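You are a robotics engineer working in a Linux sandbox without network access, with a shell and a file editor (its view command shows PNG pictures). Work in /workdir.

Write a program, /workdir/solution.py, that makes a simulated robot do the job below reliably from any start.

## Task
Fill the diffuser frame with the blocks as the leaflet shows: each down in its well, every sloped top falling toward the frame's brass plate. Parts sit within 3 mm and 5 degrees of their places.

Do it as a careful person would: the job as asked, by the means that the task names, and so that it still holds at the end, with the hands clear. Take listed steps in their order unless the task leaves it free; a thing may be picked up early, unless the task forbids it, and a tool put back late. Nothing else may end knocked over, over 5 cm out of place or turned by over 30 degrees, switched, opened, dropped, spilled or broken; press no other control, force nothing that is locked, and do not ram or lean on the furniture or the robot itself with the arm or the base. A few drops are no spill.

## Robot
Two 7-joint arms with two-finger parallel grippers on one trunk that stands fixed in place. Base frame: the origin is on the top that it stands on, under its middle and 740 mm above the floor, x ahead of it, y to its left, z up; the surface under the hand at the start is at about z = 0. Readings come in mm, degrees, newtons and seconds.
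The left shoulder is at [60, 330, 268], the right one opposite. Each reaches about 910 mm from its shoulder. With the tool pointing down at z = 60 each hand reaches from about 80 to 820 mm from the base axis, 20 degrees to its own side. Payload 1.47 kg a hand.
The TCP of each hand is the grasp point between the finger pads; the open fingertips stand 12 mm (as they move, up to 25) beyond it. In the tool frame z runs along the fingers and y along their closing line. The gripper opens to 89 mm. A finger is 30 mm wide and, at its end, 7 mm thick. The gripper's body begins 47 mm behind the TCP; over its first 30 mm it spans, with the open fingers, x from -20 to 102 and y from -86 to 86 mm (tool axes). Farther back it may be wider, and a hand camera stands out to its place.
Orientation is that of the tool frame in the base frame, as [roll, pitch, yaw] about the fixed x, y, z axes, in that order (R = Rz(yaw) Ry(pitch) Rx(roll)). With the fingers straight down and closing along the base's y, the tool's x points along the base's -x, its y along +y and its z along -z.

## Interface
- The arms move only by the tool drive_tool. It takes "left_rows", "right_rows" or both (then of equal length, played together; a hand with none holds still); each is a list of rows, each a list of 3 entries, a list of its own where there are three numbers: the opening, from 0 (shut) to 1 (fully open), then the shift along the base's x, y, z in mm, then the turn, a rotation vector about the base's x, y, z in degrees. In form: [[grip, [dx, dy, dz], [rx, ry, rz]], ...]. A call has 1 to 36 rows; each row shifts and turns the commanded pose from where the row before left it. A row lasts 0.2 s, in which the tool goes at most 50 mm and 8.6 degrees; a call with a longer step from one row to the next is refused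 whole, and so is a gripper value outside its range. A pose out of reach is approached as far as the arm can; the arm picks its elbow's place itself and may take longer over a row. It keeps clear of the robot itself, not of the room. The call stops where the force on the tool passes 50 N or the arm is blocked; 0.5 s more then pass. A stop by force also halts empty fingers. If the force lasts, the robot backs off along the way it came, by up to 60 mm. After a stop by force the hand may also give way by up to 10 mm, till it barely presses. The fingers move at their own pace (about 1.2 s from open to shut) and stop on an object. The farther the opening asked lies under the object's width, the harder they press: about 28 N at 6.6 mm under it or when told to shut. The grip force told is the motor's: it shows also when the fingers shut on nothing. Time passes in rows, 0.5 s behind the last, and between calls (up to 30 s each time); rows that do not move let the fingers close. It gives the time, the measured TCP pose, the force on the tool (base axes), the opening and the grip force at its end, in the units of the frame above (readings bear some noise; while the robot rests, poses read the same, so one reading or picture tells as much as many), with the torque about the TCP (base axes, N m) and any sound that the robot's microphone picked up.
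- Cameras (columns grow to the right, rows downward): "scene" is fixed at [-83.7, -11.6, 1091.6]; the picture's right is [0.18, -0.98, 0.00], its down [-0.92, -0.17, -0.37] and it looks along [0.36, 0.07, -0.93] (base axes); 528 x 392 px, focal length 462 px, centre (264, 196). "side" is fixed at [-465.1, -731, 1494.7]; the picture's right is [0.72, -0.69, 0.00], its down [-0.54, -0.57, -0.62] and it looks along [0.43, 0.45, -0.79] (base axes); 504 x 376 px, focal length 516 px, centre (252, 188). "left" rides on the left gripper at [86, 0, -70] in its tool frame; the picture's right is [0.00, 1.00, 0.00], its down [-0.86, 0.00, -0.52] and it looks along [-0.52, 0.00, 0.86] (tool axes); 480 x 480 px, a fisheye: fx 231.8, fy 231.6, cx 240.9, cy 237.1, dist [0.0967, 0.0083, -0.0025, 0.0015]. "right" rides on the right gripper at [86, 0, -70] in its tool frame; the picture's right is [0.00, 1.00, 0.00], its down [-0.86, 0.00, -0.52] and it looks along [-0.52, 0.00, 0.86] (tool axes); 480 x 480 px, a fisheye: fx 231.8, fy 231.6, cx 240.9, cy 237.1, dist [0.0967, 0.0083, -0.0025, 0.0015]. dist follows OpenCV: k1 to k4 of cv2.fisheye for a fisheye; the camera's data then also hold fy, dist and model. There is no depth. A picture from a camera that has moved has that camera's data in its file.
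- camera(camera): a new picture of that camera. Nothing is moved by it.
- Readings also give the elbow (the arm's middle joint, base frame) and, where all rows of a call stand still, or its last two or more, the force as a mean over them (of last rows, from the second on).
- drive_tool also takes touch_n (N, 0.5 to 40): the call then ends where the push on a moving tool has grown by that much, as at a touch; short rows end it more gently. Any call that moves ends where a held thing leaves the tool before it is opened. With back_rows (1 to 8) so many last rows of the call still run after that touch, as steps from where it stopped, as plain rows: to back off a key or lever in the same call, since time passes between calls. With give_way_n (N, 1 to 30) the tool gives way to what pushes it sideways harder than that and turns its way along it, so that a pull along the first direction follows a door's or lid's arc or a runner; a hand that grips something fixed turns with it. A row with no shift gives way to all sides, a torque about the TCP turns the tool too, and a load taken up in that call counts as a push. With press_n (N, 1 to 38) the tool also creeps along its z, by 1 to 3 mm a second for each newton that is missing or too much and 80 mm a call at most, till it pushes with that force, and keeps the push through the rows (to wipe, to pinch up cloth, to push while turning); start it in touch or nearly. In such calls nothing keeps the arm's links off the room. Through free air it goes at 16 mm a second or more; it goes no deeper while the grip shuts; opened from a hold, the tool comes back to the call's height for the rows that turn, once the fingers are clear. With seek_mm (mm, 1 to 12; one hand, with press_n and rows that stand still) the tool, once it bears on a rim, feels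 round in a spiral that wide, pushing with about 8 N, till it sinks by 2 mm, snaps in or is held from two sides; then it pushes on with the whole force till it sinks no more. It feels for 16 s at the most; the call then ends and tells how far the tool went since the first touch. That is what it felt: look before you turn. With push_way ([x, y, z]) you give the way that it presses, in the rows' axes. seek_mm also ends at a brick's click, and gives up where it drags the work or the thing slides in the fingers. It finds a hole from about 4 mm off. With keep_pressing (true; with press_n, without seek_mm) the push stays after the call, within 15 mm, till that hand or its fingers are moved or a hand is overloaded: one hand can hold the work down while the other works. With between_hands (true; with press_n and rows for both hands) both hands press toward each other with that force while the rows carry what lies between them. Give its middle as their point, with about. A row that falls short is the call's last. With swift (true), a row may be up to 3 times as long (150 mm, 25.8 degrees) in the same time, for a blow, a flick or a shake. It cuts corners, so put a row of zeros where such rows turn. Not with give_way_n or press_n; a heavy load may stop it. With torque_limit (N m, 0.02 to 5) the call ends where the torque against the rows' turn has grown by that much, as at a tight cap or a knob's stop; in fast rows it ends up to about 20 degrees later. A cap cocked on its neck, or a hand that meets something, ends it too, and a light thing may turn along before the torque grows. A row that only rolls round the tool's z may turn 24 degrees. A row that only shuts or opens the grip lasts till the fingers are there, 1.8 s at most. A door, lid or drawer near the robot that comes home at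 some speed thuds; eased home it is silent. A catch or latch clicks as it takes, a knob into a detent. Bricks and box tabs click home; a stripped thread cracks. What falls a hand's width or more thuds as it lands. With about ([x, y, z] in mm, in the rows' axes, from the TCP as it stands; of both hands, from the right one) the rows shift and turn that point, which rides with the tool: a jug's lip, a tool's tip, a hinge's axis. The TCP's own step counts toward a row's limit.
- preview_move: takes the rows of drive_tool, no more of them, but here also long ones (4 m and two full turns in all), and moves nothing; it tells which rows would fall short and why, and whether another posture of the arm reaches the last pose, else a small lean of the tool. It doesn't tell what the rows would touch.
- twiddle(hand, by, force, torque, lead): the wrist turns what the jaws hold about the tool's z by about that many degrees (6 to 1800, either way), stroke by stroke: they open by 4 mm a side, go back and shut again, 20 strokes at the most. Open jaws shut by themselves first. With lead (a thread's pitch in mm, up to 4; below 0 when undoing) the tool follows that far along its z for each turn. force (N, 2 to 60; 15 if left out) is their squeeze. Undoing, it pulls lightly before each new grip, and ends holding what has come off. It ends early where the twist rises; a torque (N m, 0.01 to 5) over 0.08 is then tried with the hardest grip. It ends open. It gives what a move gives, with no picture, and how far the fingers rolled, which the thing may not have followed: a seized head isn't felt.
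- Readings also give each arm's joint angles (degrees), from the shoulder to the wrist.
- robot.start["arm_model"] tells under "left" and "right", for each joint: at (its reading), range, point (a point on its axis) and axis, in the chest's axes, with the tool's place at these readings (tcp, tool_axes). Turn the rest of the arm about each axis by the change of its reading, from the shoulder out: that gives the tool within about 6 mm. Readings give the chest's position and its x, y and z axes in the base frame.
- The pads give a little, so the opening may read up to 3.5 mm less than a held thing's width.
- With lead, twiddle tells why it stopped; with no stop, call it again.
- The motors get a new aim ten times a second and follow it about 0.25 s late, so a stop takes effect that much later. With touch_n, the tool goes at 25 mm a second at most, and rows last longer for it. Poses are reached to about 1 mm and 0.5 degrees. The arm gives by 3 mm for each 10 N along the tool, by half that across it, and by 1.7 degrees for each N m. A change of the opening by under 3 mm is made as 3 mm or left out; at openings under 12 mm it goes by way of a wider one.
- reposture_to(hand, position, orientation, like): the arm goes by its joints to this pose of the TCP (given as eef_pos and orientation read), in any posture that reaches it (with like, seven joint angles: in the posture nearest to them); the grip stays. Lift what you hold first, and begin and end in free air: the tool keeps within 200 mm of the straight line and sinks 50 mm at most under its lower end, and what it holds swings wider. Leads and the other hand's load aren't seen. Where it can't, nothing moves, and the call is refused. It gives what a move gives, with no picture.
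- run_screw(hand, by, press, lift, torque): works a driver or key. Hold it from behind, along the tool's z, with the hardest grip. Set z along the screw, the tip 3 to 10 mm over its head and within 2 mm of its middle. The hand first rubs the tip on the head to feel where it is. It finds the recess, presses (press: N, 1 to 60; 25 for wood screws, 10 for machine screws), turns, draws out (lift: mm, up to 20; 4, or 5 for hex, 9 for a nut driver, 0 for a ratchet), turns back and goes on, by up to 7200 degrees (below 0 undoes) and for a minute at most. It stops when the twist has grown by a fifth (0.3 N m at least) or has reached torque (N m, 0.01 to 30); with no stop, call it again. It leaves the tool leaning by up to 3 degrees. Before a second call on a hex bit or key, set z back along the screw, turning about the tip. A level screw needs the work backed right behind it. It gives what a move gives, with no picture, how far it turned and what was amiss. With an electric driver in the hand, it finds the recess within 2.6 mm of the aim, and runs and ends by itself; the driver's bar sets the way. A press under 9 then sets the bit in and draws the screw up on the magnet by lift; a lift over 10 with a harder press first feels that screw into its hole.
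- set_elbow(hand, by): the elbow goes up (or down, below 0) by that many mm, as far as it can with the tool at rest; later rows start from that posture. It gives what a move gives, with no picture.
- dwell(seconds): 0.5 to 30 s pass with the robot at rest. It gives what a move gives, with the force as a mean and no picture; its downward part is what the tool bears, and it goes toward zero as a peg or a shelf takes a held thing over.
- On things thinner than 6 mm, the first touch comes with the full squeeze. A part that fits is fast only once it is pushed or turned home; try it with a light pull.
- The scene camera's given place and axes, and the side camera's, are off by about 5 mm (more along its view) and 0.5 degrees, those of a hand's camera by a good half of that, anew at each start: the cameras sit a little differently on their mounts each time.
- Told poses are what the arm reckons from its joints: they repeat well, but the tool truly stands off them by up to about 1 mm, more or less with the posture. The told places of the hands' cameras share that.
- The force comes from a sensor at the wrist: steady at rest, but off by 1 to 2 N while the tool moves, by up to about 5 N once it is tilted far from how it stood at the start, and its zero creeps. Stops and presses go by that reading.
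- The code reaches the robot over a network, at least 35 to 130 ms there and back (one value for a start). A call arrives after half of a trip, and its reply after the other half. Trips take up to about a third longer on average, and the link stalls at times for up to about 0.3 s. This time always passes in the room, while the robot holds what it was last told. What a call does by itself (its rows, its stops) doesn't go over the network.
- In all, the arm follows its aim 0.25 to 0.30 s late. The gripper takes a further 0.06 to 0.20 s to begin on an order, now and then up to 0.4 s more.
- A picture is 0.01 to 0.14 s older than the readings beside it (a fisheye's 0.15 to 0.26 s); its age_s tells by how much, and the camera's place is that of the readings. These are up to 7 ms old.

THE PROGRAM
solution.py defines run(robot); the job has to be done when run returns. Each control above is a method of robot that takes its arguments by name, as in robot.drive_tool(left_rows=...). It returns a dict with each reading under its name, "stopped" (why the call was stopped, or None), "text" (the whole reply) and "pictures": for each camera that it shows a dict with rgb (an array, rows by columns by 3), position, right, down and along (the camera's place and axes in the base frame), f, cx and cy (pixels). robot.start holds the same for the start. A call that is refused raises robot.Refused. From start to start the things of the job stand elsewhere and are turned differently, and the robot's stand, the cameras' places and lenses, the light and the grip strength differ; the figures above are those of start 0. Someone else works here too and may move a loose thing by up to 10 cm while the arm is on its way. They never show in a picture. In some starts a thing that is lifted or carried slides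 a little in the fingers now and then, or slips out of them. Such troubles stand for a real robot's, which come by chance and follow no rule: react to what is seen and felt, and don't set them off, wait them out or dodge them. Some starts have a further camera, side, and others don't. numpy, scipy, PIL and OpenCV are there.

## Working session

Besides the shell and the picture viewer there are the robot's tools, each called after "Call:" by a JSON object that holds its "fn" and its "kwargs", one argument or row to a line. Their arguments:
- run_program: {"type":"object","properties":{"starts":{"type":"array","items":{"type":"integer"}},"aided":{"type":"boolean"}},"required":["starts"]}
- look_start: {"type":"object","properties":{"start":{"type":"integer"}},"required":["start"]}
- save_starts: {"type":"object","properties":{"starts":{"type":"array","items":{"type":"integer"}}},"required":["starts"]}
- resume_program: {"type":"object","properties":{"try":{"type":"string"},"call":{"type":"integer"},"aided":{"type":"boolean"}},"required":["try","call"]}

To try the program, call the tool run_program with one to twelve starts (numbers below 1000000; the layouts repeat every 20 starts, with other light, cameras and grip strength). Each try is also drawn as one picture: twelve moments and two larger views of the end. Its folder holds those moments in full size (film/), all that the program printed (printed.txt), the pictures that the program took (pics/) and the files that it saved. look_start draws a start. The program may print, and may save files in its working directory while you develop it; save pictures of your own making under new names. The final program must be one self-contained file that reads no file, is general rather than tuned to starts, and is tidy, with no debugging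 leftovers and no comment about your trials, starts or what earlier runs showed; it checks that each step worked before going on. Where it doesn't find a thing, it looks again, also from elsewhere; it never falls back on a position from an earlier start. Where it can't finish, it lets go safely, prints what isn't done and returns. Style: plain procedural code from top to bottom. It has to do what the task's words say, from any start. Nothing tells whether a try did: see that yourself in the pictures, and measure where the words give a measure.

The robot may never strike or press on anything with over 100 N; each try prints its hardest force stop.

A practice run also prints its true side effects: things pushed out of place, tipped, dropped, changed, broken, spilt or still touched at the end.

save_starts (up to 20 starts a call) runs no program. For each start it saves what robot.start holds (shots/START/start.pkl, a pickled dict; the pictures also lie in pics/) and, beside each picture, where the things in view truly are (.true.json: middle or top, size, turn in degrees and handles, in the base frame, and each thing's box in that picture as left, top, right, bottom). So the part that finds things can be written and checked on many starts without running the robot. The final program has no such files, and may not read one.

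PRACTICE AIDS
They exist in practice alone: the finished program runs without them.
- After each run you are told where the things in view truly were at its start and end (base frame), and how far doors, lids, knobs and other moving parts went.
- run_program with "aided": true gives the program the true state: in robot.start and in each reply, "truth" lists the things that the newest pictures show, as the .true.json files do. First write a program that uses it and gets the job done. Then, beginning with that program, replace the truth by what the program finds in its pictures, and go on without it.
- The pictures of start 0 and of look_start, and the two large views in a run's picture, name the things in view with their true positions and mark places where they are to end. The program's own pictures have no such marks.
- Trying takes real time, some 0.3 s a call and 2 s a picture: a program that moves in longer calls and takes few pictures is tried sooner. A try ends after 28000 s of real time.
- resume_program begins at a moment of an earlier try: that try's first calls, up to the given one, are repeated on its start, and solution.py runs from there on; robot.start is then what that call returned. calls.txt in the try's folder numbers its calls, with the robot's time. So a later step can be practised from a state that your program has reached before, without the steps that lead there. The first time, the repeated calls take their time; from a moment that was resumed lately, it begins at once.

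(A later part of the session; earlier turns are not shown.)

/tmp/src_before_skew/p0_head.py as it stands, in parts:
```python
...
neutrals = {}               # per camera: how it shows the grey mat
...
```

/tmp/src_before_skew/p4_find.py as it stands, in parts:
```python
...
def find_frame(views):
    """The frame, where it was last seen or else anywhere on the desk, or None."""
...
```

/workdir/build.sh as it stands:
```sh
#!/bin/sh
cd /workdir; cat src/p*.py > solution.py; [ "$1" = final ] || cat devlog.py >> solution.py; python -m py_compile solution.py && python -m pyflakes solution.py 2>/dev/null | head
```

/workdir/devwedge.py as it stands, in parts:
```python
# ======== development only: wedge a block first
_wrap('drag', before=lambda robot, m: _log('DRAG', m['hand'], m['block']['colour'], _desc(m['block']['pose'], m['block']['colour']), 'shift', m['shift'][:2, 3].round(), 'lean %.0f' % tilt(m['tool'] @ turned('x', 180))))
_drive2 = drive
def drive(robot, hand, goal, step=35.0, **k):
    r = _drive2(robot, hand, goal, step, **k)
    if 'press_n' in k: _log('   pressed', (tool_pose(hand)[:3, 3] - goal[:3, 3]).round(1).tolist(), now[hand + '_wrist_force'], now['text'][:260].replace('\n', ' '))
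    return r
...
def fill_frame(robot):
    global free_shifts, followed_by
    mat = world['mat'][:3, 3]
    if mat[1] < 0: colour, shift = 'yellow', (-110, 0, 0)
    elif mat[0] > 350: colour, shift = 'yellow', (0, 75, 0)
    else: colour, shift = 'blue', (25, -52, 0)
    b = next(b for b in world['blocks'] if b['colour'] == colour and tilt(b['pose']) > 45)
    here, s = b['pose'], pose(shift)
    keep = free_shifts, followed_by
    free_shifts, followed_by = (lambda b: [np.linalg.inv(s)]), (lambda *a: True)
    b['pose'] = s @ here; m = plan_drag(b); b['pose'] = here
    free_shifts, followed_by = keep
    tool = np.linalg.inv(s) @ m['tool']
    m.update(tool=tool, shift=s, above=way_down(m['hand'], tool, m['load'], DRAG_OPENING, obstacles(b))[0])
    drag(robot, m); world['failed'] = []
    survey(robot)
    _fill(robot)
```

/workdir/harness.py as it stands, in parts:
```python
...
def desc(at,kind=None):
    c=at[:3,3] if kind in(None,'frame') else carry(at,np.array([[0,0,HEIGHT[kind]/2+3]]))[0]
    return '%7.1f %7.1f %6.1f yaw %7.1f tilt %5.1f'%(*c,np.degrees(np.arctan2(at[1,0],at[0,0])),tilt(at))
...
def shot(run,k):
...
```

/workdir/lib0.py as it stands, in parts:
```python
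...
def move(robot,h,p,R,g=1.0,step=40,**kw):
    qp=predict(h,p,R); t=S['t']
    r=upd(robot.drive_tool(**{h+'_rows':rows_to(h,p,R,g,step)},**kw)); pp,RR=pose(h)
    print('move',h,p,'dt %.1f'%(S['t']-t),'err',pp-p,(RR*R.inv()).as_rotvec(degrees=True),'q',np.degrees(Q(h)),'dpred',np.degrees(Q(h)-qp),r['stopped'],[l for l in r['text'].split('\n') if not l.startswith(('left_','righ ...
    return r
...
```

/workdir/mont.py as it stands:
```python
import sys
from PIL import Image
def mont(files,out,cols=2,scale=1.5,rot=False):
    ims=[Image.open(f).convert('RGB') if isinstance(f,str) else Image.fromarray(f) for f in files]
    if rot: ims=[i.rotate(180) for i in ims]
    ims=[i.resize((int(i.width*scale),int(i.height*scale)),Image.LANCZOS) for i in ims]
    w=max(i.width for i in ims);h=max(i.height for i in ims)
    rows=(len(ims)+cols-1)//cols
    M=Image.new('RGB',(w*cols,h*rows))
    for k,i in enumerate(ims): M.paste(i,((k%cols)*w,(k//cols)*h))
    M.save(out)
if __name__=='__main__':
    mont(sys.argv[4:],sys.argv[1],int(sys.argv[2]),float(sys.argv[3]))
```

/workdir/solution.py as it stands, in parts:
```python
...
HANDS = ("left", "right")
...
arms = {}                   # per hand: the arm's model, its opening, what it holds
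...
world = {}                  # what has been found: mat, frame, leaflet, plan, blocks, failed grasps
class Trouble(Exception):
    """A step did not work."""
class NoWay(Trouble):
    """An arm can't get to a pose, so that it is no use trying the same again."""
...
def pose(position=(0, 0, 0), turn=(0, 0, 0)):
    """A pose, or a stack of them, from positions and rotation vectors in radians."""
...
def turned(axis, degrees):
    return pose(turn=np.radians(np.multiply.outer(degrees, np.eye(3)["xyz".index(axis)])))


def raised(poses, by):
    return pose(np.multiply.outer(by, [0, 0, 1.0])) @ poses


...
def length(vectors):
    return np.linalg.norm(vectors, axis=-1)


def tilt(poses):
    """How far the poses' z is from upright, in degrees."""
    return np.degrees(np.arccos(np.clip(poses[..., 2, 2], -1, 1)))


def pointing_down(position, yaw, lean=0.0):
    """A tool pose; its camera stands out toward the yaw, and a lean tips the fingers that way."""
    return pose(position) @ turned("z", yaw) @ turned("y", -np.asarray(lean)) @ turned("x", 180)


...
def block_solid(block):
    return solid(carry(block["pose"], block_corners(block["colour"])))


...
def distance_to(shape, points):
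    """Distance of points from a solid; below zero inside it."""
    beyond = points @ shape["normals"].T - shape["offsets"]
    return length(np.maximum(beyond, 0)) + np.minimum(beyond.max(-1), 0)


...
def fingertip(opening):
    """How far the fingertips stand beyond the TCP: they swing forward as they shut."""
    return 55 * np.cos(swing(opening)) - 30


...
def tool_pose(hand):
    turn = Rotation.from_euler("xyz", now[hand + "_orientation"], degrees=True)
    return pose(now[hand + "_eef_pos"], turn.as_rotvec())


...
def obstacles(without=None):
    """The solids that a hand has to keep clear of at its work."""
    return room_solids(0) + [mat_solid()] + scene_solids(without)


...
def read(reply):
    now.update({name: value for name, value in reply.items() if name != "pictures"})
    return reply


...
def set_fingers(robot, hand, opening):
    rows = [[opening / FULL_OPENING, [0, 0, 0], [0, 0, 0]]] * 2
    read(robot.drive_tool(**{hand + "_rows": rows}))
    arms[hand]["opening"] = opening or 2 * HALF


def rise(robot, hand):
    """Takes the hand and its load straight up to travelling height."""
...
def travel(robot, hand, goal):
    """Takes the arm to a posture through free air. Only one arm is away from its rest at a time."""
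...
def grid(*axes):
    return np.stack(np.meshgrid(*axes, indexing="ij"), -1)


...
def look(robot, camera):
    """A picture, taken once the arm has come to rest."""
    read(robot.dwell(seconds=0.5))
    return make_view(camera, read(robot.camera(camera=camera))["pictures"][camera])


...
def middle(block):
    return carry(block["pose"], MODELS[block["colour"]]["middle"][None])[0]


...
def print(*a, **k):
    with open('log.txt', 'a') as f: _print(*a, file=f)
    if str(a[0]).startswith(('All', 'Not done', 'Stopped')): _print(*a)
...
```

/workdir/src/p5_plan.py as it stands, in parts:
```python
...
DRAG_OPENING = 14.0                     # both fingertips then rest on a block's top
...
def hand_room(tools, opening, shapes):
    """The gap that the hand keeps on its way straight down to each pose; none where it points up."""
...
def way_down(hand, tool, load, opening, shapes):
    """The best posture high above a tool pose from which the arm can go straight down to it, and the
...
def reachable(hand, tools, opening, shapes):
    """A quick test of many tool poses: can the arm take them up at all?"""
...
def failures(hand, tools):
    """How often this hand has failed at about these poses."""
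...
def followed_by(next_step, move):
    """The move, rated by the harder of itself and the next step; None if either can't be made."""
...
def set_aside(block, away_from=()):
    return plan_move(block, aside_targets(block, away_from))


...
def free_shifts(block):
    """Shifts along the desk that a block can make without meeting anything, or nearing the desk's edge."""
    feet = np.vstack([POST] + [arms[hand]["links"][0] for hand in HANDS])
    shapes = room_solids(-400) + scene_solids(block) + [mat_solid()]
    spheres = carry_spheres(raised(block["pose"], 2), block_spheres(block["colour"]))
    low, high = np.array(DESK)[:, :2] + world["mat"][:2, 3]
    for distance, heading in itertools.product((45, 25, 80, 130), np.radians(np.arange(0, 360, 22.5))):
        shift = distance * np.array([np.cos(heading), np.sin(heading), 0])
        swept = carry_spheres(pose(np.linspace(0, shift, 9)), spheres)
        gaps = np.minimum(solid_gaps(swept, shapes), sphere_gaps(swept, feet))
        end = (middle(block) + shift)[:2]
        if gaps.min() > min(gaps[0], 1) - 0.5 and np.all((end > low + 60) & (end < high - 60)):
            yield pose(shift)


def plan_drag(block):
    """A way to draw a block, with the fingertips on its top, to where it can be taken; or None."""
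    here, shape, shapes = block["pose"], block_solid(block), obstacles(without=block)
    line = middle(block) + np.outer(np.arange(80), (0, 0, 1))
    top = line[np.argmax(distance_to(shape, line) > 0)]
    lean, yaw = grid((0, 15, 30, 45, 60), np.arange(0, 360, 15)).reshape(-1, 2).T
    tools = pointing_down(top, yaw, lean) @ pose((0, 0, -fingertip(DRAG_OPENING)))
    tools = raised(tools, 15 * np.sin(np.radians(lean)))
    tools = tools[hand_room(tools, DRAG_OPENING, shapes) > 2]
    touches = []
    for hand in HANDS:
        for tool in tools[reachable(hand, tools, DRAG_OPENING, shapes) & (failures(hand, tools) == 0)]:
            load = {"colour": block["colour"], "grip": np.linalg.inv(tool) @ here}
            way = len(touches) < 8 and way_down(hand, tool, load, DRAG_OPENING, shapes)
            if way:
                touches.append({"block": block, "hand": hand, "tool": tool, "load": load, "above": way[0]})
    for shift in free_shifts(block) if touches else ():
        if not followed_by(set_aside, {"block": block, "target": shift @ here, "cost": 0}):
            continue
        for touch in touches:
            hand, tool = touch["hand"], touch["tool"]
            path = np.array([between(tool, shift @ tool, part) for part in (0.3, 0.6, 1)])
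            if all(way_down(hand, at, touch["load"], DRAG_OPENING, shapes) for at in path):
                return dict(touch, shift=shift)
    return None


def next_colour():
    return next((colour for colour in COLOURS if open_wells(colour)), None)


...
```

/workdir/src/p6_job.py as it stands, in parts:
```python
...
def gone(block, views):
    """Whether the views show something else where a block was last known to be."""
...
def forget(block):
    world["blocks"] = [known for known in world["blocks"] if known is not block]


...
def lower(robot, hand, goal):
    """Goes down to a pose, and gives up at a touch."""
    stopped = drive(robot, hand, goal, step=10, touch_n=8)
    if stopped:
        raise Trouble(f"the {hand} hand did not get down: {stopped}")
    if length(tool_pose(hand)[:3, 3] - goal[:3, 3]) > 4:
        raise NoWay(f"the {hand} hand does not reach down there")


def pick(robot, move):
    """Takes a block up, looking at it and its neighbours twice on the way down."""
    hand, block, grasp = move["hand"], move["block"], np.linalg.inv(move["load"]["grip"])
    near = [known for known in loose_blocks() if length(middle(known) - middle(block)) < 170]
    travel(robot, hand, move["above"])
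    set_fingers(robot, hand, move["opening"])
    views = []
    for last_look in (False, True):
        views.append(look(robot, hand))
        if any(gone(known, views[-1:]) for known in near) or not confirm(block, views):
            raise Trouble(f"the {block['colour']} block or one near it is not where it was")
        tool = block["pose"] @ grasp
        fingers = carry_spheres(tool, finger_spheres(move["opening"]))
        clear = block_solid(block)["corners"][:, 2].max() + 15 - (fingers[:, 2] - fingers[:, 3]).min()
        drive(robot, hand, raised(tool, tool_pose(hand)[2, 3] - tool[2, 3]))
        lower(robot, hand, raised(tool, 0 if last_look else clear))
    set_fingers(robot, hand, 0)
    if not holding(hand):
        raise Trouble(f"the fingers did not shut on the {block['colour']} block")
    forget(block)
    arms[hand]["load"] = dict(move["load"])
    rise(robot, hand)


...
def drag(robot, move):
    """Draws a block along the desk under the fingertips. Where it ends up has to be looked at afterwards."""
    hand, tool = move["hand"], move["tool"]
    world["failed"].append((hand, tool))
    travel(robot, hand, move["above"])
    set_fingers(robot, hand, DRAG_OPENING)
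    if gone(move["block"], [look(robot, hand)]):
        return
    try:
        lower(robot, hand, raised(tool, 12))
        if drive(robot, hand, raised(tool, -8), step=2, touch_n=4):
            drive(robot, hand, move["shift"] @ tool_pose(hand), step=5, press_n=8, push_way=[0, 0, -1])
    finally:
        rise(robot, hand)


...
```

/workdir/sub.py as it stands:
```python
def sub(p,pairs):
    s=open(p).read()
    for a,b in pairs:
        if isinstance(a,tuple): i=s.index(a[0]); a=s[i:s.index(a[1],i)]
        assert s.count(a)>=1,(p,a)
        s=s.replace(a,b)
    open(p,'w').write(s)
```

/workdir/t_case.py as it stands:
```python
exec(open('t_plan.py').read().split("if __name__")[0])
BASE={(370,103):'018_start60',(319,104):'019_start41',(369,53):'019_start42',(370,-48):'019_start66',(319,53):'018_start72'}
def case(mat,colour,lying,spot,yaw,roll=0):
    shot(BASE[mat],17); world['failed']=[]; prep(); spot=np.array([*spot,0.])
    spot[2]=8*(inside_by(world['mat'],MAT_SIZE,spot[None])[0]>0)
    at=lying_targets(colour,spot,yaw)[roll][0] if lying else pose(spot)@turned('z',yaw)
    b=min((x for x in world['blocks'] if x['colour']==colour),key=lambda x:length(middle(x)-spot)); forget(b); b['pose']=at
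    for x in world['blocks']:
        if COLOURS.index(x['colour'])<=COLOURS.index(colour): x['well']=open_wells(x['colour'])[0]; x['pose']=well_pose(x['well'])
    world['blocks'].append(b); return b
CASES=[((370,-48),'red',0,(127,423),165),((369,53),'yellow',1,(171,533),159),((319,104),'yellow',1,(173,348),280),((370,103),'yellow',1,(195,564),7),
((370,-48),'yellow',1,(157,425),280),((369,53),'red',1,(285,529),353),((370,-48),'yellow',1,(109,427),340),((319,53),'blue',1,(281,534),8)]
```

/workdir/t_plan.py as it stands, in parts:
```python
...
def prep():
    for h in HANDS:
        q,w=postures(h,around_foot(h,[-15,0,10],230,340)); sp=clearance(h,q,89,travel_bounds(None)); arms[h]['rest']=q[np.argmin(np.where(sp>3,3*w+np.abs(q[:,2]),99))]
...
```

```bash
cd /workdir && python - <<'E'
from sub import sub
s=open('src/p5_plan.py').read()
a,b=s.index('def plan_drag(block):'),s.index('def next_colour():')
s=s[:a]+'''def touches(block):
    """Some (hand, tool pose) that put the fingertips' lowest edge on the middle of a block's top."""
    shapes = obstacles(without=block)
    line = middle(block) + np.outer(np.arange(80), (0, 0, 1))
    top = line[np.argmax(distance_to(block_solid(block), line) > 0)]
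    lean, yaw = grid((0, 15, 30, 45, 60), np.arange(0, 360, 15)).reshape(-1, 2).T
    tools = pointing_down(top, yaw, lean) @ pose(np.outer(lean > 0, (15, 0, 0)) - (0, 0, fingertip(DRAG_OPENING)))
    tools = tools[hand_room(tools, DRAG_OPENING, shapes) > 4]
    found = [(hand, tool) for hand in HANDS for tool in tools[reachable(hand, tools, DRAG_OPENING, shapes)]]
    return sorted(found, key=lambda pair: failures(pair[0], pair[1][None])[0])[:16]


def plan_drag(block):
    """A way to draw a block, with the fingertips on its top, to where it can be taken; or None.
    They press behind its middle, so that it slides rather than tips."""
    options, shapes = touches(block), obstacles(without=block)
    for shift in free_shifts(block) if options else ():
        if not followed_by(set_aside, {"block": block, "target": pose(shift) @ block["pose"], "cost": 0}):
            continue
        for hand, tool in options:
            path = pose(np.linspace(0, shift, 4) - 9 * shift / length(shift)) @ tool
            load = {"colour": block["colour"], "grip": np.linalg.inv(path[0]) @ block["pose"]}
            ways = list(itertools.takewhile(bool, (way_down(hand, at, load, DRAG_OPENING, shapes) for at in path)))
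            if len(ways) == len(path):
                return {"block": block, "hand": hand, "opening": DRAG_OPENING, "above": ways[0][0],
                        "tool": path[0], "shift": shift}
    return None


'''+s[b:]
s=s.replace("            yield pose(shift)\n","            yield shift\n")
open('src/p5_plan.py','w').write(s)
sub('src/p6_job.py',[
('''    """Goes down to a pose, and gives up at a touch."""
    stopped = drive(robot, hand, goal, step=10, touch_n=8)
    if stopped:
        raise Trouble(f"the {hand} hand did not get down: {stopped}")
    if length(tool_pose(hand)[:3, 3] - goal[:3, 3]) > 4:
        raise NoWay(f"the {hand} hand does not reach down there")
''','''    """Goes down to a pose, and gives up at a touch that comes well before it."""
    stopped = drive(robot, hand, goal, step=10, touch_n=8)
    short = length(tool_pose(hand)[:3, 3] - goal[:3, 3])
    if stopped and short > 6:
        raise Trouble(f"the {hand} hand did not get down: {stopped}")
    if not stopped and short > 4:
        raise NoWay(f"the {hand} hand does not reach down there")


def approach(robot, move):
    """Takes the hand high over a block. Its fingers get there no wider open than the move was planned for."""
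    hand, opening = move["hand"], move["opening"]
    if arms[hand]["opening"] > opening:
        set_fingers(robot, hand, opening)
    travel(robot, hand, move["above"])
    if arms[hand]["opening"] < opening:
        set_fingers(robot, hand, opening)
'''),
('''    travel(robot, hand, move["above"])
    set_fingers(robot, hand, move["opening"])
    views = []
''','''    approach(robot, move)
    views = []
'''),
('''    """Draws a block along the desk under the fingertips. Where it ends up has to be looked at afterwards."""
    hand, tool = move["hand"], move["tool"]
    world["failed"].append((hand, tool))
    travel(robot, hand, move["above"])
    set_fingers(robot, hand, DRAG_OPENING)
    if gone(move["block"], [look(robot, hand)]):
        return
    try:
        lower(robot, hand, raised(tool, 12))
        if drive(robot, hand, raised(tool, -8), step=2, touch_n=4):
            drive(robot, hand, move["shift"] @ tool_pose(hand), step=5, press_n=8, push_way=[0, 0, -1])
    finally:
        rise(robot, hand)
''','''    """Draws a block along the desk under the fingertips. It has to be looked for anew afterwards."""
    hand, tool = move["hand"], move["tool"]
    world["failed"].append((hand, tool))
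    approach(robot, move)
    if gone(move["block"], [look(robot, hand)]):
        return
    try:
        lower(robot, hand, raised(tool, 12))
        if drive(robot, hand, raised(tool, -8), step=2, touch_n=4):
            forget(move["block"])
            drive(robot, hand, pose(move["shift"]) @ tool_pose(hand), step=5, press_n=8, push_way=[0, 0, -1])
    finally:
        rise(robot, hand)
''')])
sub('devwedge.py',[("m['shift'][:2, 3].round()","m['shift'][:2].round()"),
("(lambda b: [np.linalg.inv(s)])","(lambda b: [-np.array(shift, float)])"),
("""    tool = np.linalg.inv(s) @ m['tool']
    m.update(tool=tool, shift=s, above=way_down(m['hand'], tool, m['load'], DRAG_OPENING, obstacles(b))[0])""",
"""    shift = np.array(shift, float); tool = pose(-shift - 18 * shift / length(shift)) @ m['tool']
    m.update(tool=tool, shift=shift, above=way_down(m['hand'], tool, {'colour': colour, 'grip': np.linalg.inv(tool) @ here}, DRAG_OPENING, obstacles(b))[0])"""),
("(25, -52, 0)","(28, -56, 0)")])
E
cat > t_dbg.py <<'E'
exec(open('t_case.py').read())
G=plan_drag.__globals__
for a in sys.argv[1:]:
    t=time.time()
    if a.isdigit(): b=case(*CASES[int(a)],0)
    else:
        run,s={'a':('023_start8',(-110,0,0)),'b':('023_start17',(0,75,0)),'c':('023_start13',(28,-56,0))}[a]
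        shot(run,17); world['failed']=[]; prep(); s=np.array(s,float)
        b=next(b for b in world['blocks'] if b['colour']==('blue' if a=='c' else 'yellow') and tilt(b['pose'])>45); here=b['pose']; b['pose']=pose(s)@here
        keep=G['free_shifts'],G['followed_by']; G['free_shifts'],G['followed_by']=(lambda b:[-s]),(lambda *a:True); m=plan_drag(b); G['free_shifts'],G['followed_by']=keep
        tool=pose(-s-18*s/length(s))@m['tool']; print('  in',bool(way_down(m['hand'],tool,{'colour':b['colour'],'grip':np.linalg.inv(tool)@here},14,obstacles(b))),'graspable',bool(set_aside(b)))
    m=plan_drag(b)
    print(a,m and (m['hand'],m['shift'][:2].round(),'lean',round(tilt(m['tool']@turned('x',180)))),'%.0fs'%(time.time()-t),flush=True)
E
export OMP_NUM_THREADS=1 OPENBLAS_NUM_THREADS=1; (python t_dbg.py 0 2 3 a b > /tmp/a.txt 2>&1 & python t_dbg.py 4 5 6 7 c > /tmp/b.txt 2>&1; wait); cat /tmp/a.txt /tmp/b.txt; ./build.sh && cat devwedge.py >> solution.py && python -m py_compile solution.py
```

```text
0 None 1s
2 ('left', array([-17.,  42.]), 'lean', 45) 44s
3 ('left', array([-45.,   0.]), 'lean', 0) 5s
Traceback (most recent call last):
  File "/workdir/t_dbg.py", line 11, in <module>
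    tool=pose(-s-18*s/length(s))@m['tool']; print('  in',bool(way_down(m['hand'],tool,{'colour':b['colour'],'grip':np.linalg.inv(tool)@here},14,obstacles(b))),'graspable',bool(set_aside(b)))
                                 ~^^^^^^^^
TypeError: 'NoneType' object is not subscriptable
4 None 37s
5 ('left', array([-42., -17.]), 'lean', 30) 2s
6 None 0s
7 ('left', array([-32., -32.]), 'lean', 45) 4s
  in False graspable False
c ('right', array([-17.,  42.]), 'lean', 45) 36s
```

```bash
cd /workdir && python - <<'E'
from sub import sub
sub('src/p5_plan.py',[
('''        for hand, tool in options:
            path = pose(np.linspace(0, shift, 4) - 9 * shift / length(shift)) @ tool
''','''        for behind, (hand, tool) in itertools.product((9, 2), options):
            path = pose(np.linspace(0, shift, 4) - behind * shift / length(shift)) @ tool
''')])
sub('t_dbg.py',[("tool=pose(-s-18*s/length(s))@m['tool']; print('  in',bool(way_down(m['hand'],tool,{'colour':b['colour'],'grip':np.linalg.inv(tool)@here},14,obstacles(b))),'graspable',bool(set_aside(b)))",
"print('  in',m and [bool(way_down(m['hand'],tool,{'colour':b['colour'],'grip':np.linalg.inv(tool)@here},14,obstacles(b))) for tool in (pose(-s-k*s/length(s))@m['tool'] for k in (18,9,0))],'graspable',bool(set_aside(b)))")])
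E
export OMP_NUM_THREADS=1 OPENBLAS_NUM_THREADS=1; (python t_dbg.py 2 a b > /tmp/a.txt 2>&1 & python t_dbg.py 4 c > /tmp/b.txt 2>&1; wait); cat /tmp/a.txt /tmp/b.txt
```

```text
2 ('left', array([45.,  0.]), 'lean', 45) 12s
  in [True, True, True] graspable False
a ('left', array([130.,   0.]), 'lean', 45) 21s
  in [True, True, True] graspable False
b ('left', array([-42., -17.]), 'lean', 45) 4s
4 ('left', array([80.,  0.]), 'lean', 45) 29s
  in [False, True, True] graspable False
c ('right', array([ 0., 45.]), 'lean', 45) 31s
```

```bash
cd /workdir && sed -i 's/-shift - 18 \* shift/-shift - 9 * shift/' devwedge.py && ./build.sh && cat devwedge.py >> solution.py && python -m py_compile solution.py
```

```text
(no output)
```

Call:
{"fn": "run_program", "kwargs": {
  "starts": [28,37,33],
  "aided": true
}}

```text
start 28: the program ran to its end; ended at 1621 s after 865 calls; force stops 0; side effects: none; picture: runs/025_start28/film.png
truly, at the start (base frame, mm): diffuser block middle [274.0, -243.0, 31.0], turned -94.0 degrees; diffuser block middle [369.0, 232.0, 44.0], turned 89.0 degrees; diffuser block middle [369.0, -328.0, 56.0], turned 6.0 degrees; diffuser block middle [369.0, 147.0, 31.0], turned -175.0 degrees; diffuser block middle [369.0, -413.0, 44.0], turned -90.0 degrees; diffuser block middle [441.0, -230.0, 44.0], turned -131.0 degrees; diffuser block middle [234.0, -388.0, 69.0], turned -95.0 degrees; diffuser block middle [274.0, 232.0, 31.0], turned -93.0 degrees; diffuser block middle [464.0, 232.0, 69.0], turned -6.0 degrees; diffuser block middle [464.0, -328.0, 56.0], turned -177.0 degrees; diffuser block middle [222.0, 317.0, 56.0], turned 120.0 degrees; diffuser block middle [274.0, 147.0, 31.0], turned -174.0 degrees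; diffuser block middle [144.0, -452.0, 61.0], turned -112.0 degrees; diffuser block middle [267.0, 424.0, 20.0], turned 176.0 degrees; diffuser block middle [369.0, -243.0, 31.0], turned -180.0 degrees; diffuser leaflet middle [624.0, -48.0, 133.0], turned -90.0 degrees
truly, at the end (base frame, mm): diffuser block middle [334.0, -93.0, 43.0], turned -90.0 degrees; diffuser block middle [379.0, 42.0, 56.0], turned -90.0 degrees; diffuser block middle [378.0, -139.0, 68.0], turned -90.0 degrees; diffuser block middle [334.0, 43.0, 43.0], turned -90.0 degrees; diffuser block middle [334.0, -139.0, 56.0], turned -90.0 degrees; diffuser block middle [424.0, -94.0, 56.0], turned -90.0 degrees; diffuser block middle [378.0, -94.0, 81.0], turned -90.0 degrees; diffuser block middle [378.0, -48.0, 43.0], turned -90.0 degrees; diffuser block middle [378.0, -3.0, 81.0], turned -90.0 degrees; diffuser block middle [333.0, -48.0, 68.0], turned -90.0 degrees; diffuser block middle [424.0, 43.0, 68.0], turned -89.0 degrees; diffuser block middle [424.0, -3.0, 43.0], turned -90.0 degrees; diffuser block middle [424.0, -48.0, 81.0], turned -90.0 degrees; diffuser block middle [334.0, -3.0, 56.0], turned -90.0 degrees; diffuser block middle [425.0, -138.0, 43.0], turned -90.0 degrees
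All blocks are in their wells.

start 37: the program ran to its end; ended at 1254 s after 681 calls; force stops 0; side effects: none; picture: runs/025_start37/film.png
truly, at the start (base frame, mm): diffuser block middle [274.0, -93.0, 31.0], turned -94.0 degrees; diffuser block middle [163.0, 516.0, 20.0], turned 112.0 degrees; diffuser block middle [369.0, -178.0, 56.0], turned 6.0 degrees; diffuser block middle [369.0, 297.0, 31.0], turned -175.0 degrees; diffuser block middle [369.0, -263.0, 44.0], turned -90.0 degrees; diffuser block middle [461.0, -73.0, 44.0], turned 3.0 degrees; diffuser block middle [142.0, -103.0, 20.0], turned 89.0 degrees; diffuser block middle [274.0, 382.0, 31.0], turned -93.0 degrees; diffuser block middle [464.0, 382.0, 69.0], turned -6.0 degrees; diffuser block middle [464.0, -178.0, 56.0], turned -177.0 degrees; diffuser block middle [369.0, 467.0, 56.0], turned -94.0 degrees; diffuser block middle [274.0, 297.0, 31.0], turned -174.0 degrees; diffuser block middle [229.0, -272.0, 69.0], turned 46.0 degrees; diffuser block middle [216.0, 449.0, 44.0], turned 64.0 degrees; diffuser block middle [369.0, -93.0, 31.0], turned -180.0 degrees; diffuser frame middle [378.0, 102.0, 22.0], turned -90.0 degrees
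truly, at the end (base frame, mm): diffuser block middle [334.0, 57.0, 43.0], turned -90.0 degrees; diffuser block middle [335.0, 148.0, 56.0], turned -90.0 degrees; diffuser block middle [380.0, 12.0, 68.0], turned -90.0 degrees; diffuser block middle [334.0, 192.0, 43.0], turned -90.0 degrees; diffuser block middle [335.0, 12.0, 56.0], turned -90.0 degrees; diffuser block middle [425.0, 57.0, 56.0], turned -90.0 degrees; diffuser block middle [425.0, 103.0, 81.0], turned -90.0 degrees; diffuser block middle [380.0, 102.0, 43.0], turned -90.0 degrees; diffuser block middle [380.0, 147.0, 81.0], turned -90.0 degrees; diffuser block middle [335.0, 103.0, 68.0], turned -90.0 degrees; diffuser block middle [424.0, 192.0, 68.0], turned -90.0 degrees; diffuser block middle [425.0, 147.0, 43.0], turned -90.0 degrees; diffuser block middle [380.0, 57.0, 81.0], turned -90.0 degrees; diffuser block middle [380.0, 192.0, 56.0], turned -90.0 degrees; diffuser block middle [425.0, 12.0, 43.0], turned -90.0 degrees; diffuser frame middle [379.0, 102.0, 22.0], turned -90.0 degrees
All blocks are in their wells.

start 33: the program ran to its end; ended at 1692 s after 929 calls; force stops 0; side effects: none; picture: runs/025_start33/film.png
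truly, at the start (base frame, mm): diffuser block middle [224.0, -93.0, 31.0], turned -94.0 degrees; diffuser block middle [319.0, 382.0, 44.0], turned 89.0 degrees; diffuser block middle [188.0, -32.0, 56.0], turned -84.0 degrees; diffuser block middle [319.0, 297.0, 31.0], turned -175.0 degrees; diffuser block middle [319.0, -263.0, 44.0], turned -90.0 degrees; diffuser block middle [425.0, -76.0, 44.0], turned 73.0 degrees; diffuser block middle [83.0, -173.0, 20.0], turned 67.0 degrees; diffuser block middle [224.0, 382.0, 31.0], turned -93.0 degrees; diffuser block middle [414.0, 382.0, 69.0], turned -6.0 degrees; diffuser block middle [414.0, -178.0, 56.0], turned -177.0 degrees; diffuser block middle [319.0, 467.0, 56.0], turned -94.0 degrees; diffuser block middle [224.0, 297.0, 31.0], turned -174.0 degrees; diffuser block middle [224.0, -263.0, 69.0], turned 173.0 degrees; diffuser block middle [195.0, 452.0, 44.0], turned -172.0 degrees; diffuser block middle [319.0, -93.0, 31.0], turned -180.0 degrees; diffuser leaflet middle [574.0, 102.0, 133.0], turned -90.0 degrees
truly, at the end (base frame, mm): diffuser block middle [283.0, 56.0, 43.0], turned -90.0 degrees; diffuser block middle [329.0, 192.0, 56.0], turned -89.0 degrees; diffuser block middle [329.0, 12.0, 68.0], turned -90.0 degrees; diffuser block middle [283.0, 192.0, 43.0], turned -90.0 degrees; diffuser block middle [284.0, 12.0, 56.0], turned -90.0 degrees; diffuser block middle [375.0, 58.0, 56.0], turned -90.0 degrees; diffuser block middle [375.0, 102.0, 81.0], turned -90.0 degrees; diffuser block middle [328.0, 102.0, 43.0], turned -90.0 degrees; diffuser block middle [329.0, 147.0, 81.0], turned -90.0 degrees; diffuser block middle [284.0, 103.0, 68.0], turned -90.0 degrees; diffuser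 block middle [374.0, 193.0, 68.0], turned -90.0 degrees; diffuser block middle [375.0, 148.0, 43.0], turned -90.0 degrees; diffuser block middle [329.0, 57.0, 81.0], turned -90.0 degrees; diffuser block middle [284.0, 148.0, 56.0], turned -90.0 degrees; diffuser block middle [374.0, 12.0, 43.0], turned -90.0 degrees; diffuser frame middle [328.0, 102.0, 22.0], turned -90.0 degrees
All blocks are in their wells.
```

```bash
cd /workdir && for s in 28 37 33; do echo == $s; grep -E "DRAG|pressed|GET CLEAR|^        |Looking again: (no|the .* block or)" runs/025_start$s/log.txt | sed -E 's/\| true/|/; s/ err .*//; s/pressed (\[[^]]*\]) (\[[^]]*\]).*/pressed \1 \2/; s/ yaw [-0-9.]+ tilt [0-9.]+//g; s/stopped in row.*(held thing left|force on the tool).*/\1/; s/stopped \(.*(held thing left|force on the tool).*/\1/' | awk '/^        /{if(seen[$1 $5 $6]++) next} {print}' | cut -c1-120 | head -24; done
```

```text
== 28
        yellow (267.0 424.0 20.0)  | [267.0, 424.0, 20.0]
[ 178| 163] DRAG left yellow (267.0 424.0 20.0) shift [-110.    0.] lean 30
        yellow (213.6 437.9 20.0)  | [214.0, 438.0, 20.0]
[ 706| 458] GET CLEAR right Trouble('the right hand stopped on its way up: held thing left
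[ 867| 591] DRAG left yellow (214.2 438.5 20.0) shift [ 42. -17.] lean 45
[ 913| 607]    pressed [0.2, 0.5, -0.2] [-1.2, 0.7, 6.4]
Looking again: no yellow block could be taken where it was
        yellow (254.0 421.9 20.0)  | [254.0, 422.0, 20.0]
[1074| 773] GET CLEAR left NoWay('no way found for the left arm')
Looking again: no way found for the left arm
        yellow (160.9 83.3 20.0)  | [160.0, 84.0, 20.0]
== 37
        blue (143.6 -102.8 20.0)  | [142.0, -103.0, 20.0]
        yellow (163.4 515.4 20.0)  | [163.0, 516.0, 20.0]
[  58|  81] DRAG left yellow (163.4 515.4 20.0) shift [ 0. 75.] lean 45
[ 112|  99]    pressed [0.2, -0.1, -0.4] [-1.8, -2.5, 6.4]
        yellow (163.5 589.0 20.0)  | [162.0, 590.0, 20.0]
[ 249| 208] GET CLEAR right Trouble('the white block or one near it is not where it was')
Looking again: the white block or one near it is not where it was
[ 668| 467] DRAG left yellow (163.6 589.2 20.0) shift [-42. -17.] lean 45
[ 697| 479]    pressed [1.4, 1.5, -0.2] [-0.6, 0.9, 7.8]
Looking again: no yellow block could be taken where it was
        yellow (124.9 573.4 20.0)  | [123.0, 575.0, 20.0]
== 33
        blue (83.4 -172.7 20.0)  | [83.0, -173.0, 20.0]
[  58|  78] DRAG right blue (83.4 -172.7 20.0) shift [ 28. -56.] lean 45
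[ 106|  95]    pressed [0.6, 2.4, -0.2] [-1.6, 3.4, 7.4]
        blue (100.1 -216.2 20.0)  | [101.0, -215.0, 20.0]
[ 421| 309] GET CLEAR left Trouble('the left arm stopped on its way: held thing left
[ 708| 479] GET CLEAR left Trouble('the left hand stopped on its way up: held thing left
        yellow (233.5 435.8 28.0)  | [233.0, 436.0, 28.0]
[ 831| 557] GET CLEAR left Trouble('the yellow block or one near it is not where it was')
Looking again: the yellow block or one near it is not where it was
[1066| 704] GET CLEAR left Trouble('the left hand stopped on its way up: held thing left
[1145| 748] GET CLEAR left Trouble('the left hand stopped on its way up: held thing left
        red (388.6 517.9 28.0)  | [389.0, 517.0, 28.0]
[1456| 945] GET CLEAR right Trouble('the right hand stopped on its way up: held thing left
        blue (99.3 -214.3 20.0)  | [98.0, -215.0, 20.0]
```

```bash
cd /workdir && head -14 runs/025_start28/log.txt | cut -c1-250; echo ...; awk '/\[ 9[5-9][0-9]\|/{p=1} p' runs/025_start28/log.txt | head -16 | cut -c1-260
```

```text
[  65|  38] tour 13 views up to #16
[ 124|  72] tour 13 views up to #29
[ 178| 106] tour 13 views up to #42
[ 178| 162] survey done #43 frame (378.8 -47.9 8.0) yaw -90.0 tilt 0.0  | true [378.0, -48.0, 22.0] yaw -90.0 tilt 0 err [0.8, 0.1, 0.0] missing [0, 0, 0, 0] seated 0
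        yellow (267.0 424.0 20.0) yaw 176.0 tilt 90.0  | true [267.0, 424.0, 20.0] yaw 176.0 tilt 90 err [0.0, -0.0, -0.0]
[ 178| 163] DRAG left yellow (267.0 424.0 20.0) yaw 176.0 tilt 90.0 shift [-110.    0.] lean 30
[ 231| 180]    drive off [0.0, 0.2, -0.2] F [-0.2, 0.7, -0.1] w 14.1 None
[ 286| 211] tour 12 views up to #55
[ 286| 216]    not found again yellow (251.1 410.4 20.0) yaw -74.4 tilt 90.0 0.08008780007555191  | true [214.0, 438.0, 20.0] yaw 174.0 tilt 90 err [37.1, -27.6, 0.0]
[ 286| 228] survey done #56 frame (378.7 -47.9 8.0) yaw -90.0 tilt 0.0  | true [378.0, -48.0, 22.0] yaw -90.0 tilt 0 err [0.7, 0.1, 0.0] missing [0, 0, 0, 0] seated 0
        yellow (213.6 437.9 20.0) yaw 174.1 tilt 90.0  | true [214.0, 438.0, 20.0] yaw 174.0 tilt 90 err [-0.4, -0.1, 0.0]
[ 286| 233] MOVE white left (368.4 146.4 30.9) yaw -174.7 tilt 0.0 lean 0>0 across depth 17 open 60 cost -3.4 -> (-2, -1)
[ 318| 244]    confirm #56 True white None (368.7 145.9 30.9) yaw -175.5 tilt 0.0 score 0.67 n 69 rolled [0.51]  | true [369.0, 147.0, 31.0] yaw -175.0 tilt 0 err [-0.3, -1.1, -0.1]
[ 327| 248]    confirm #57 True white None (368.4 145.7 30.9) yaw -175.2 tilt 0.0 score 0.71 n 138 rolled [0.48]  | true [369.0, 147.0, 31.0] yaw -175.0 tilt 0 err [-0.6, -1.3, -0.1]
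...
[ 964| 637] tour 12 views up to #127
[ 964| 642] survey done #128 frame (378.7 -48.0 8.0) yaw -89.9 tilt 0.0  | true [378.0, -48.0, 22.0] yaw -90.0 tilt 0 err [0.7, -0.0, 0.0] missing [0, 0, 0, 0] seated 8
        yellow (254.0 421.9 20.0) yaw 173.1 tilt 90.0  | true [254.0, 422.0, 20.0] yaw 173.0 tilt 90 err [-0.0, -0.1, -0.0]
[ 964| 717] MOVE yellow left (254.0 421.9 20.0) yaw 173.1 tilt 90.0 lean 0>0 across depth 30 open 60 cost -3.2 -> (126.0 85.8 20.0) yaw 90.0 tilt 90.0
[1003| 730]    confirm #128 True yellow None (253.4 422.1 20.0) yaw 172.9 tilt 90.0 score 0.62 n 79 rolled [0.49]  | true [254.0, 422.0, 20.0] yaw 173.0 tilt 90 err [-0.6, 0.1, 0.0]
[1012| 734]    confirm #129 True yellow None (253.2 422.2 20.0) yaw 172.9 tilt 90.0 score 0.58 n 158 rolled [0.49]  | true [254.0, 422.0, 20.0] yaw 173.0 tilt 90 err [-0.8, 0.2, -0.0]
[1024| 740]    grip #130 moved 1.3 [0.54, 0.47] (163.2 85.5 208.3) yaw 90.1 tilt 90.0  | true [163.0, 85.0, 209.0] yaw 90.0 tilt 90 err [0.2, 0.5, -0.7]
[1034| 746]    grip #131 moved 1.8 [0.54, 0.44] (161.0 86.3 41.3) yaw 90.2 tilt 88.0  | true [160.0, 86.0, 43.0] yaw 90.0 tilt 90 err [1.0, 0.3, -1.7]
[1039| 749]    drive off [-0.3, 0.1, 0.6] F [-0.3, -0.5, -0.1] w 40.0 None
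[1044| 751]    confirm #132 True yellow None (160.6 85.4 20.0) yaw 89.7 tilt 90.0 score 0.79 n 79 rolled [0.62]  | true [160.0, 86.0, 20.0] yaw 89.0 tilt 90 err [0.6, -0.6, 0.0]
[1044| 759] MOVE yellow left (160.6 85.4 20.0) yaw 89.7 tilt 90.0 lean 30>60 across depth 36 open 60 cost -3.6 -> (173.5 -19.2 0.0) yaw -90.0 tilt 0.0
[1058| 764]    confirm #133 True yellow None (160.0 84.6 20.0) yaw 89.5 tilt 90.0 score 0.68 n 72 rolled [0.44]  | true [160.0, 86.0, 20.0] yaw 89.0 tilt 90 err [0.0, -1.4, -0.0]
[1067| 767]    confirm #134 True yellow None (160.6 84.4 20.0) yaw 89.4 tilt 90.0 score 0.60 n 153 rolled [0.38]  | true [160.0, 86.0, 20.0] yaw 89.0 tilt 90 err [0.6, -1.6, -0.0]
[1074| 771]    REFUSED reposture_to it found no way there; nothing moved {'position': [189.0, -19.0, 230.0], 'like': [45.0, 12.0, -1.0, 114.0, 38.0, 102.0, -144.0]} [24.0, -26.0, 20.0, 141.0, 28.0, 88.0, 33.0]
[1074| 772]    REFUSED reposture_to it found no way there; nothing moved {'position': [189.0, -19.0, 230.0], 'like': [45.0, 12.0, -1.0, 114.0, 38.0, 102.0, -144.0]} [24.0, -26.0, 20.0, 141.0, 28.0, 88.0, 33.0]
[1074| 772]    REFUSED reposture_to it found no way there; nothing moved {'position': [189.0, -19.0, 230.0], 'like': [45.0, 12.0, -1.0, 114.0, 38.0, 102.0, -144.0]} [24.0, -26.0, 20.0, 141.0, 28.0, 88.0, 33.0]
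```

```bash
cd /workdir && sed -n 1,182p src/p4_find.py | grep -vE '^\s*$' | sed -n '/^def find_frame/,$p'
```

```text
def find_frame(views):
    """The frame, where it was last seen or else anywhere on the desk, or None."""
    if "frame" in world:
        score, _, frame = fit_frame(world["frame"], views)
        if score > 0.33:
            return frame
    places = desk_places()
    votes = []
    for view in views:
        blocks = np.max([view["evidence"][colour] for colour in COLOURS], 0)
        votes.append(np.where(blocks > 0, 0.3, view["evidence"]["frame"]).astype(np.float32))
    chart = hull(views, places + (0, 0, MAT_SIZE[2] + 18), votes)
    fits = [fit_frame(guess @ turned("z", way), views) for way in (0, 180)
            for _, guess in best_rectangles(chart, places, FRAME_SIZE[:2], np.arange(0, 180, 3), 2, 20)]
    fits = [(score, frame) for score, shine, frame in fits if score > 0.25 and shine > 0.2]
    return max(fits, key=lambda pair: pair[0])[1] if fits else None
def inside_by(at, size, points):
    """How far points lie within a rectangle about a pose, seen from above."""
    return (size[:2] / 2 - np.abs(carry(np.linalg.inv(at), points)[..., :2])).min(-1)
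def ground(point, upright):
    """The height at which a block comes to rest about a point."""
    if inside_by(world["frame"], FRAME_SIZE, point[None])[0] > 0:
        return world["frame"][2, 3] + (WELL_FLOOR if upright else FRAME_SIZE[2])
    return MAT_SIZE[2] * (inside_by(world["mat"], MAT_SIZE, point[None])[0] > 0)
def well_pose(well):
    return world["frame"] @ pose((PITCH * well[0], PITCH * well[1], WELL_FLOOR))
def middle(block):
    return carry(block["pose"], MODELS[block["colour"]]["middle"][None])[0]
def centred(colour, at):
    """The pose of a block whose middle has that pose."""
    return at @ pose((0, 0, -HEIGHT[colour] / 2))
def laid_down(colour, at):
    """The nearest pose in which the block rests on a face."""
    normals = block_solid({"colour": colour, "pose": at})["normals"]
    lowest = normals[normals[:, 2].argmin()]
    axis = np.cross(lowest, (0, 0, -1))
    about = pose(middle({"colour": colour, "pose": at}))
    at = about @ pose(turn=axis * np.arccos(min(-lowest[2], 1)) / (length(axis) + 1e-9)) @ np.linalg.inv(about) @ at
    return raised(at, ground(about[:3, 3], tilt(at) < 1) - carry(at, block_corners(colour))[:, 2].min())
```

```bash
cd /workdir && sed -n '/^def fit_frame/,/^def find_frame/p;/^def read_leaflet/,/^def [a-z_]*(.*$/p' src/p4_find.py | grep -vE '^\s*$'; grep -n "^def " src/p4_find.py | tr '\n' ' ' | sed 's/def //g' | cut -c1-900; cat > t_dbg.py <<'E'
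from harness import *
for k in (17,30,43):
    shot('025_start28',k); print(k,[x for x in world], world['mat'][:2,3], desc(world['frame']) if 'frame' in world else '')
E
python t_dbg.py
```

```text
def read_leaflet(views):
    """Finds the leaflet by its panel "from above". Returns its pose and the wells' colours, if it can."""
    cells = grid(np.arange(COLUMNS) - 2.0, np.arange(ROWS) - 1.0).reshape(-1, 2)
    ring = np.array([(x, y) for x in (-2, -1.2, 1.2, 2) for y in (-1.6, 1.6)]
                    + [(x, y) for x in (-2.64, 2.64) for y in (-1, 0, 1)])
    paper = np.array([(x, -2.1) for x in (-2, -1, 1, 2)] + [(3.0, y) for y in (-1, 0, 1)])
    printed = PANEL_MIDDLE + PANEL_PITCH * np.vstack([cells, ring, paper])
    printed = carry(turned("x", LEAFLET_LEAN), np.c_[printed, np.zeros(len(printed))])
    pattern = np.repeat([0.3, -1, 1.3], [len(cells), len(ring), len(paper)])
    pattern = (pattern - pattern.mean()) / pattern.std()
    def match(leaflets):
        points, scores = carry(leaflets, printed), []
        for view in views:
            seen = in_sight(view, points)
            light = np.log(sample(view["image"], project(view, points)).max(-1) + 10)
            light = seen * (light - (seen * light).sum(-1, keepdims=True) / (seen.sum(-1, keepdims=True) + 1e-9))
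            scores.append((seen.mean(-1) > 0.75) * (light * pattern).mean(-1) / (light.std(-1) + 0.1))
        return np.array(scores)
    leaflet = behind_mat()
    for steps in ((np.arange(-300, 301, 5), np.arange(-40, 121, 5), np.arange(-12, 13, 6)),
                  (np.arange(-6, 7, 1.5), np.arange(-15, 16, 1.5), np.arange(-6, 7, 1.5))):
        offsets = grid(*steps).reshape(-1, 3)
        leaflets = leaflet @ pose(offsets * (1, 1, 0), np.radians(offsets * (0, 0, 1)))
        scores = match(leaflets)
        best = (np.maximum(scores, 0) ** 4).sum(0).argmax()
        leaflet = leaflets[best]
    points = carry(leaflet, printed[:len(cells)])
    inks = np.array([(0.1, 0.2), (0.4, 0.95), (0.85, 0.15), (-0.15, -0.3)])
    votes = np.zeros((len(cells), len(inks)))
    for view in itertools.compress(views, scores[:, best] > 0.55):
        tints = np.transpose(tint(view, sample(view["image"], project(view, points)))[:2])
        votes += in_sight(view, points)[:, None] * np.maximum(0.35 - length(tints[:, None] - inks), 0)
    colours = [COLOURS[vote.argmax()] if vote.any() else None for vote in votes]
    if any(colours.count(colour) != COUNT[colour] for colour in COLOURS):
        return {}
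    return {"leaflet": leaflet, "plan": dict(zip(map(tuple, cells), colours))}
def seated_blocks():
def fit_frame(guess, views):
    """Fits the frame together with the seated blocks. Returns the agreement, how much lighter than
    the opposite rim the plate's place shows, and the pose."""
    guess = raised(guess, MAT_SIZE[2] - guess[2, 3])
    riders = [dict(block, pose=guess @ np.linalg.inv(world["frame"]) @ block["pose"]) for block in seated_blocks()]
    frame, score, _ = fit("frame", guess, views, RESTING, riders=riders)
    shapes = [block_solid(rider) for rider in riders]
    shine = []
    for side in (frame, frame @ turned("z", 180)):
        points = carry(side, grid(np.arange(-28, 29, 4), [-78, -75, -72], [24]).reshape(-1, 3))
        colours = [sample(view["image"], project(view, points[in_sight(view, points, shapes)])) for view in views]
        shine.append(np.median(np.concatenate([tint(*pair)[2] for pair in zip(views, colours)] + [[0.0]])))
    return score, shine[0] - shine[1], frame
def find_frame(views):
9:hull(views, points, votes): 22:block_votes(view): 29:rectangle_means(chart, size, yaw): 37:best_rectangles(chart, places, size, yaws, count, border=0): 51:desk_places(): 56:find_mat(views): 67:read_leaflet(views): 107:seated_blocks(): 111:loose_blocks(): 115:fit_frame(guess, views): 130:find_frame(views): 148:inside_by(at, size, points): 153:ground(point, upright): 160:well_pose(well): 164:middle(block): 168:centred(colour, at): 173:laid_down(colour, at): 183:lookalikes(colour, at): 192:best_fit(colour, guesses, views, spread, shapes, axes=None): 198:nearest_views(views, colour, at, shapes, count=5): 204:fit_block(colour, guess, views, shapes): 219:resting_guesses(colour, levels, heights, places, count): 232:leaning_guesses(colour, levels, heights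, places, count): 252:overlaps(block): 257:missing(colour): 262:find_blocks(views): 
17 ['blocks', 'failed', 'tours', 'mat'] [370. -45.] 
30 ['blocks', 'failed', 'tours', 'mat'] [370. -45.] 
43 ['blocks', 'failed', 'tours', 'mat', 'frame', 'leaflet', 'plan'] [369.5 -48.2]   378.8   -47.9    8.0 yaw   -90.0 tilt   0.0
```

```bash
cd /workdir && cat > t_dbg.py <<'E'
from harness import *
import harness
ff=harness.fit_frame
def f(g,v):
    r=ff(g,v); print('   guess',desc(g),'->',desc(r[2]),'score %.2f shine %.2f'%r[:2]); return r
harness.fit_frame=f
for ks in (range(4,17),range(17,30),range(30,43)):
    V=[shot('025_start28',k) for k in ks]; print(ks,{k:np.round(n).tolist() for k,n in neutrals.items()}); print(find_frame(V) is not None)
    if ks[0]==4: mont([V[i]['rgb'] for i in (3,4,5,9,10,12)],'/tmp/m.png',3,0.7)
E
python t_dbg.py; grep -h "^RESTING\|^CLOSE" src/p4_find.py
```

```text
range(4, 17) {'left': [82.0, 78.0, 75.0], 'right': [76.0, 69.0, 64.0]}
   guess   379.0   -51.0    0.0 yaw    90.0 tilt   0.0 ->   379.3   -48.2    8.0 yaw    89.9 tilt   0.0 score 0.24 shine -0.74
   guess   339.0    -1.0    0.0 yaw     0.0 tilt   0.0 ->   334.2    -3.3    8.0 yaw     0.0 tilt   0.0 score 0.14 shine -0.23
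   guess   379.0   -51.0    0.0 yaw   -90.0 tilt   0.0 ->   379.3   -48.2    8.0 yaw   -90.1 tilt   0.0 score 0.24 shine 0.74
   guess   339.0    -1.0    0.0 yaw   180.0 tilt   0.0 ->   334.2    -3.3    8.0 yaw  -180.0 tilt   0.0 score 0.14 shine 0.23
False
range(17, 30) {'left': [74.0, 70.0, 67.0], 'right': [78.0, 71.0, 66.0]}
   guess   379.0   -51.0    0.0 yaw    90.0 tilt   0.0 ->   378.4   -51.1    8.0 yaw    90.7 tilt   0.0 score 0.22 shine -0.76
   guess   344.0  -101.0    0.0 yaw     3.0 tilt   0.0 ->   334.8   -97.7    8.0 yaw     0.5 tilt   0.0 score 0.14 shine 0.05
   guess   379.0   -51.0    0.0 yaw   -90.0 tilt   0.0 ->   378.4   -51.1    8.0 yaw   -89.3 tilt   0.0 score 0.22 shine 0.76
   guess   344.0  -101.0    0.0 yaw  -177.0 tilt   0.0 ->   334.8   -97.7    8.0 yaw  -179.5 tilt   0.0 score 0.14 shine -0.05
False
range(30, 43) {'left': [74.0, 69.0, 67.0], 'right': [73.0, 66.0, 62.0]}
   guess   379.0   -51.0    0.0 yaw    90.0 tilt   0.0 ->   379.2   -51.4    8.0 yaw    89.9 tilt   0.0 score 0.28 shine -0.72
   guess   344.0    -1.0    0.0 yaw   177.0 tilt   0.0 ->   333.9    -5.5    8.0 yaw   179.5 tilt   0.0 score 0.16 shine 0.24
   guess   379.0   -51.0    0.0 yaw   -90.0 tilt   0.0 ->   379.2   -51.4    8.0 yaw   -90.1 tilt   0.0 score 0.28 shine 0.72
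   guess   344.0    -1.0    0.0 yaw    -3.0 tilt   0.0 ->   333.9    -5.5    8.0 yaw    -0.5 tilt   0.0 score 0.16 shine -0.24
True
RESTING = (6, 6, 0.01, 0.005, 0.005, 12)     # how far a first guess may be off, in mm and degrees
CLOSE = (3, 3, 0.01, 0.005, 0.005, 5)
```

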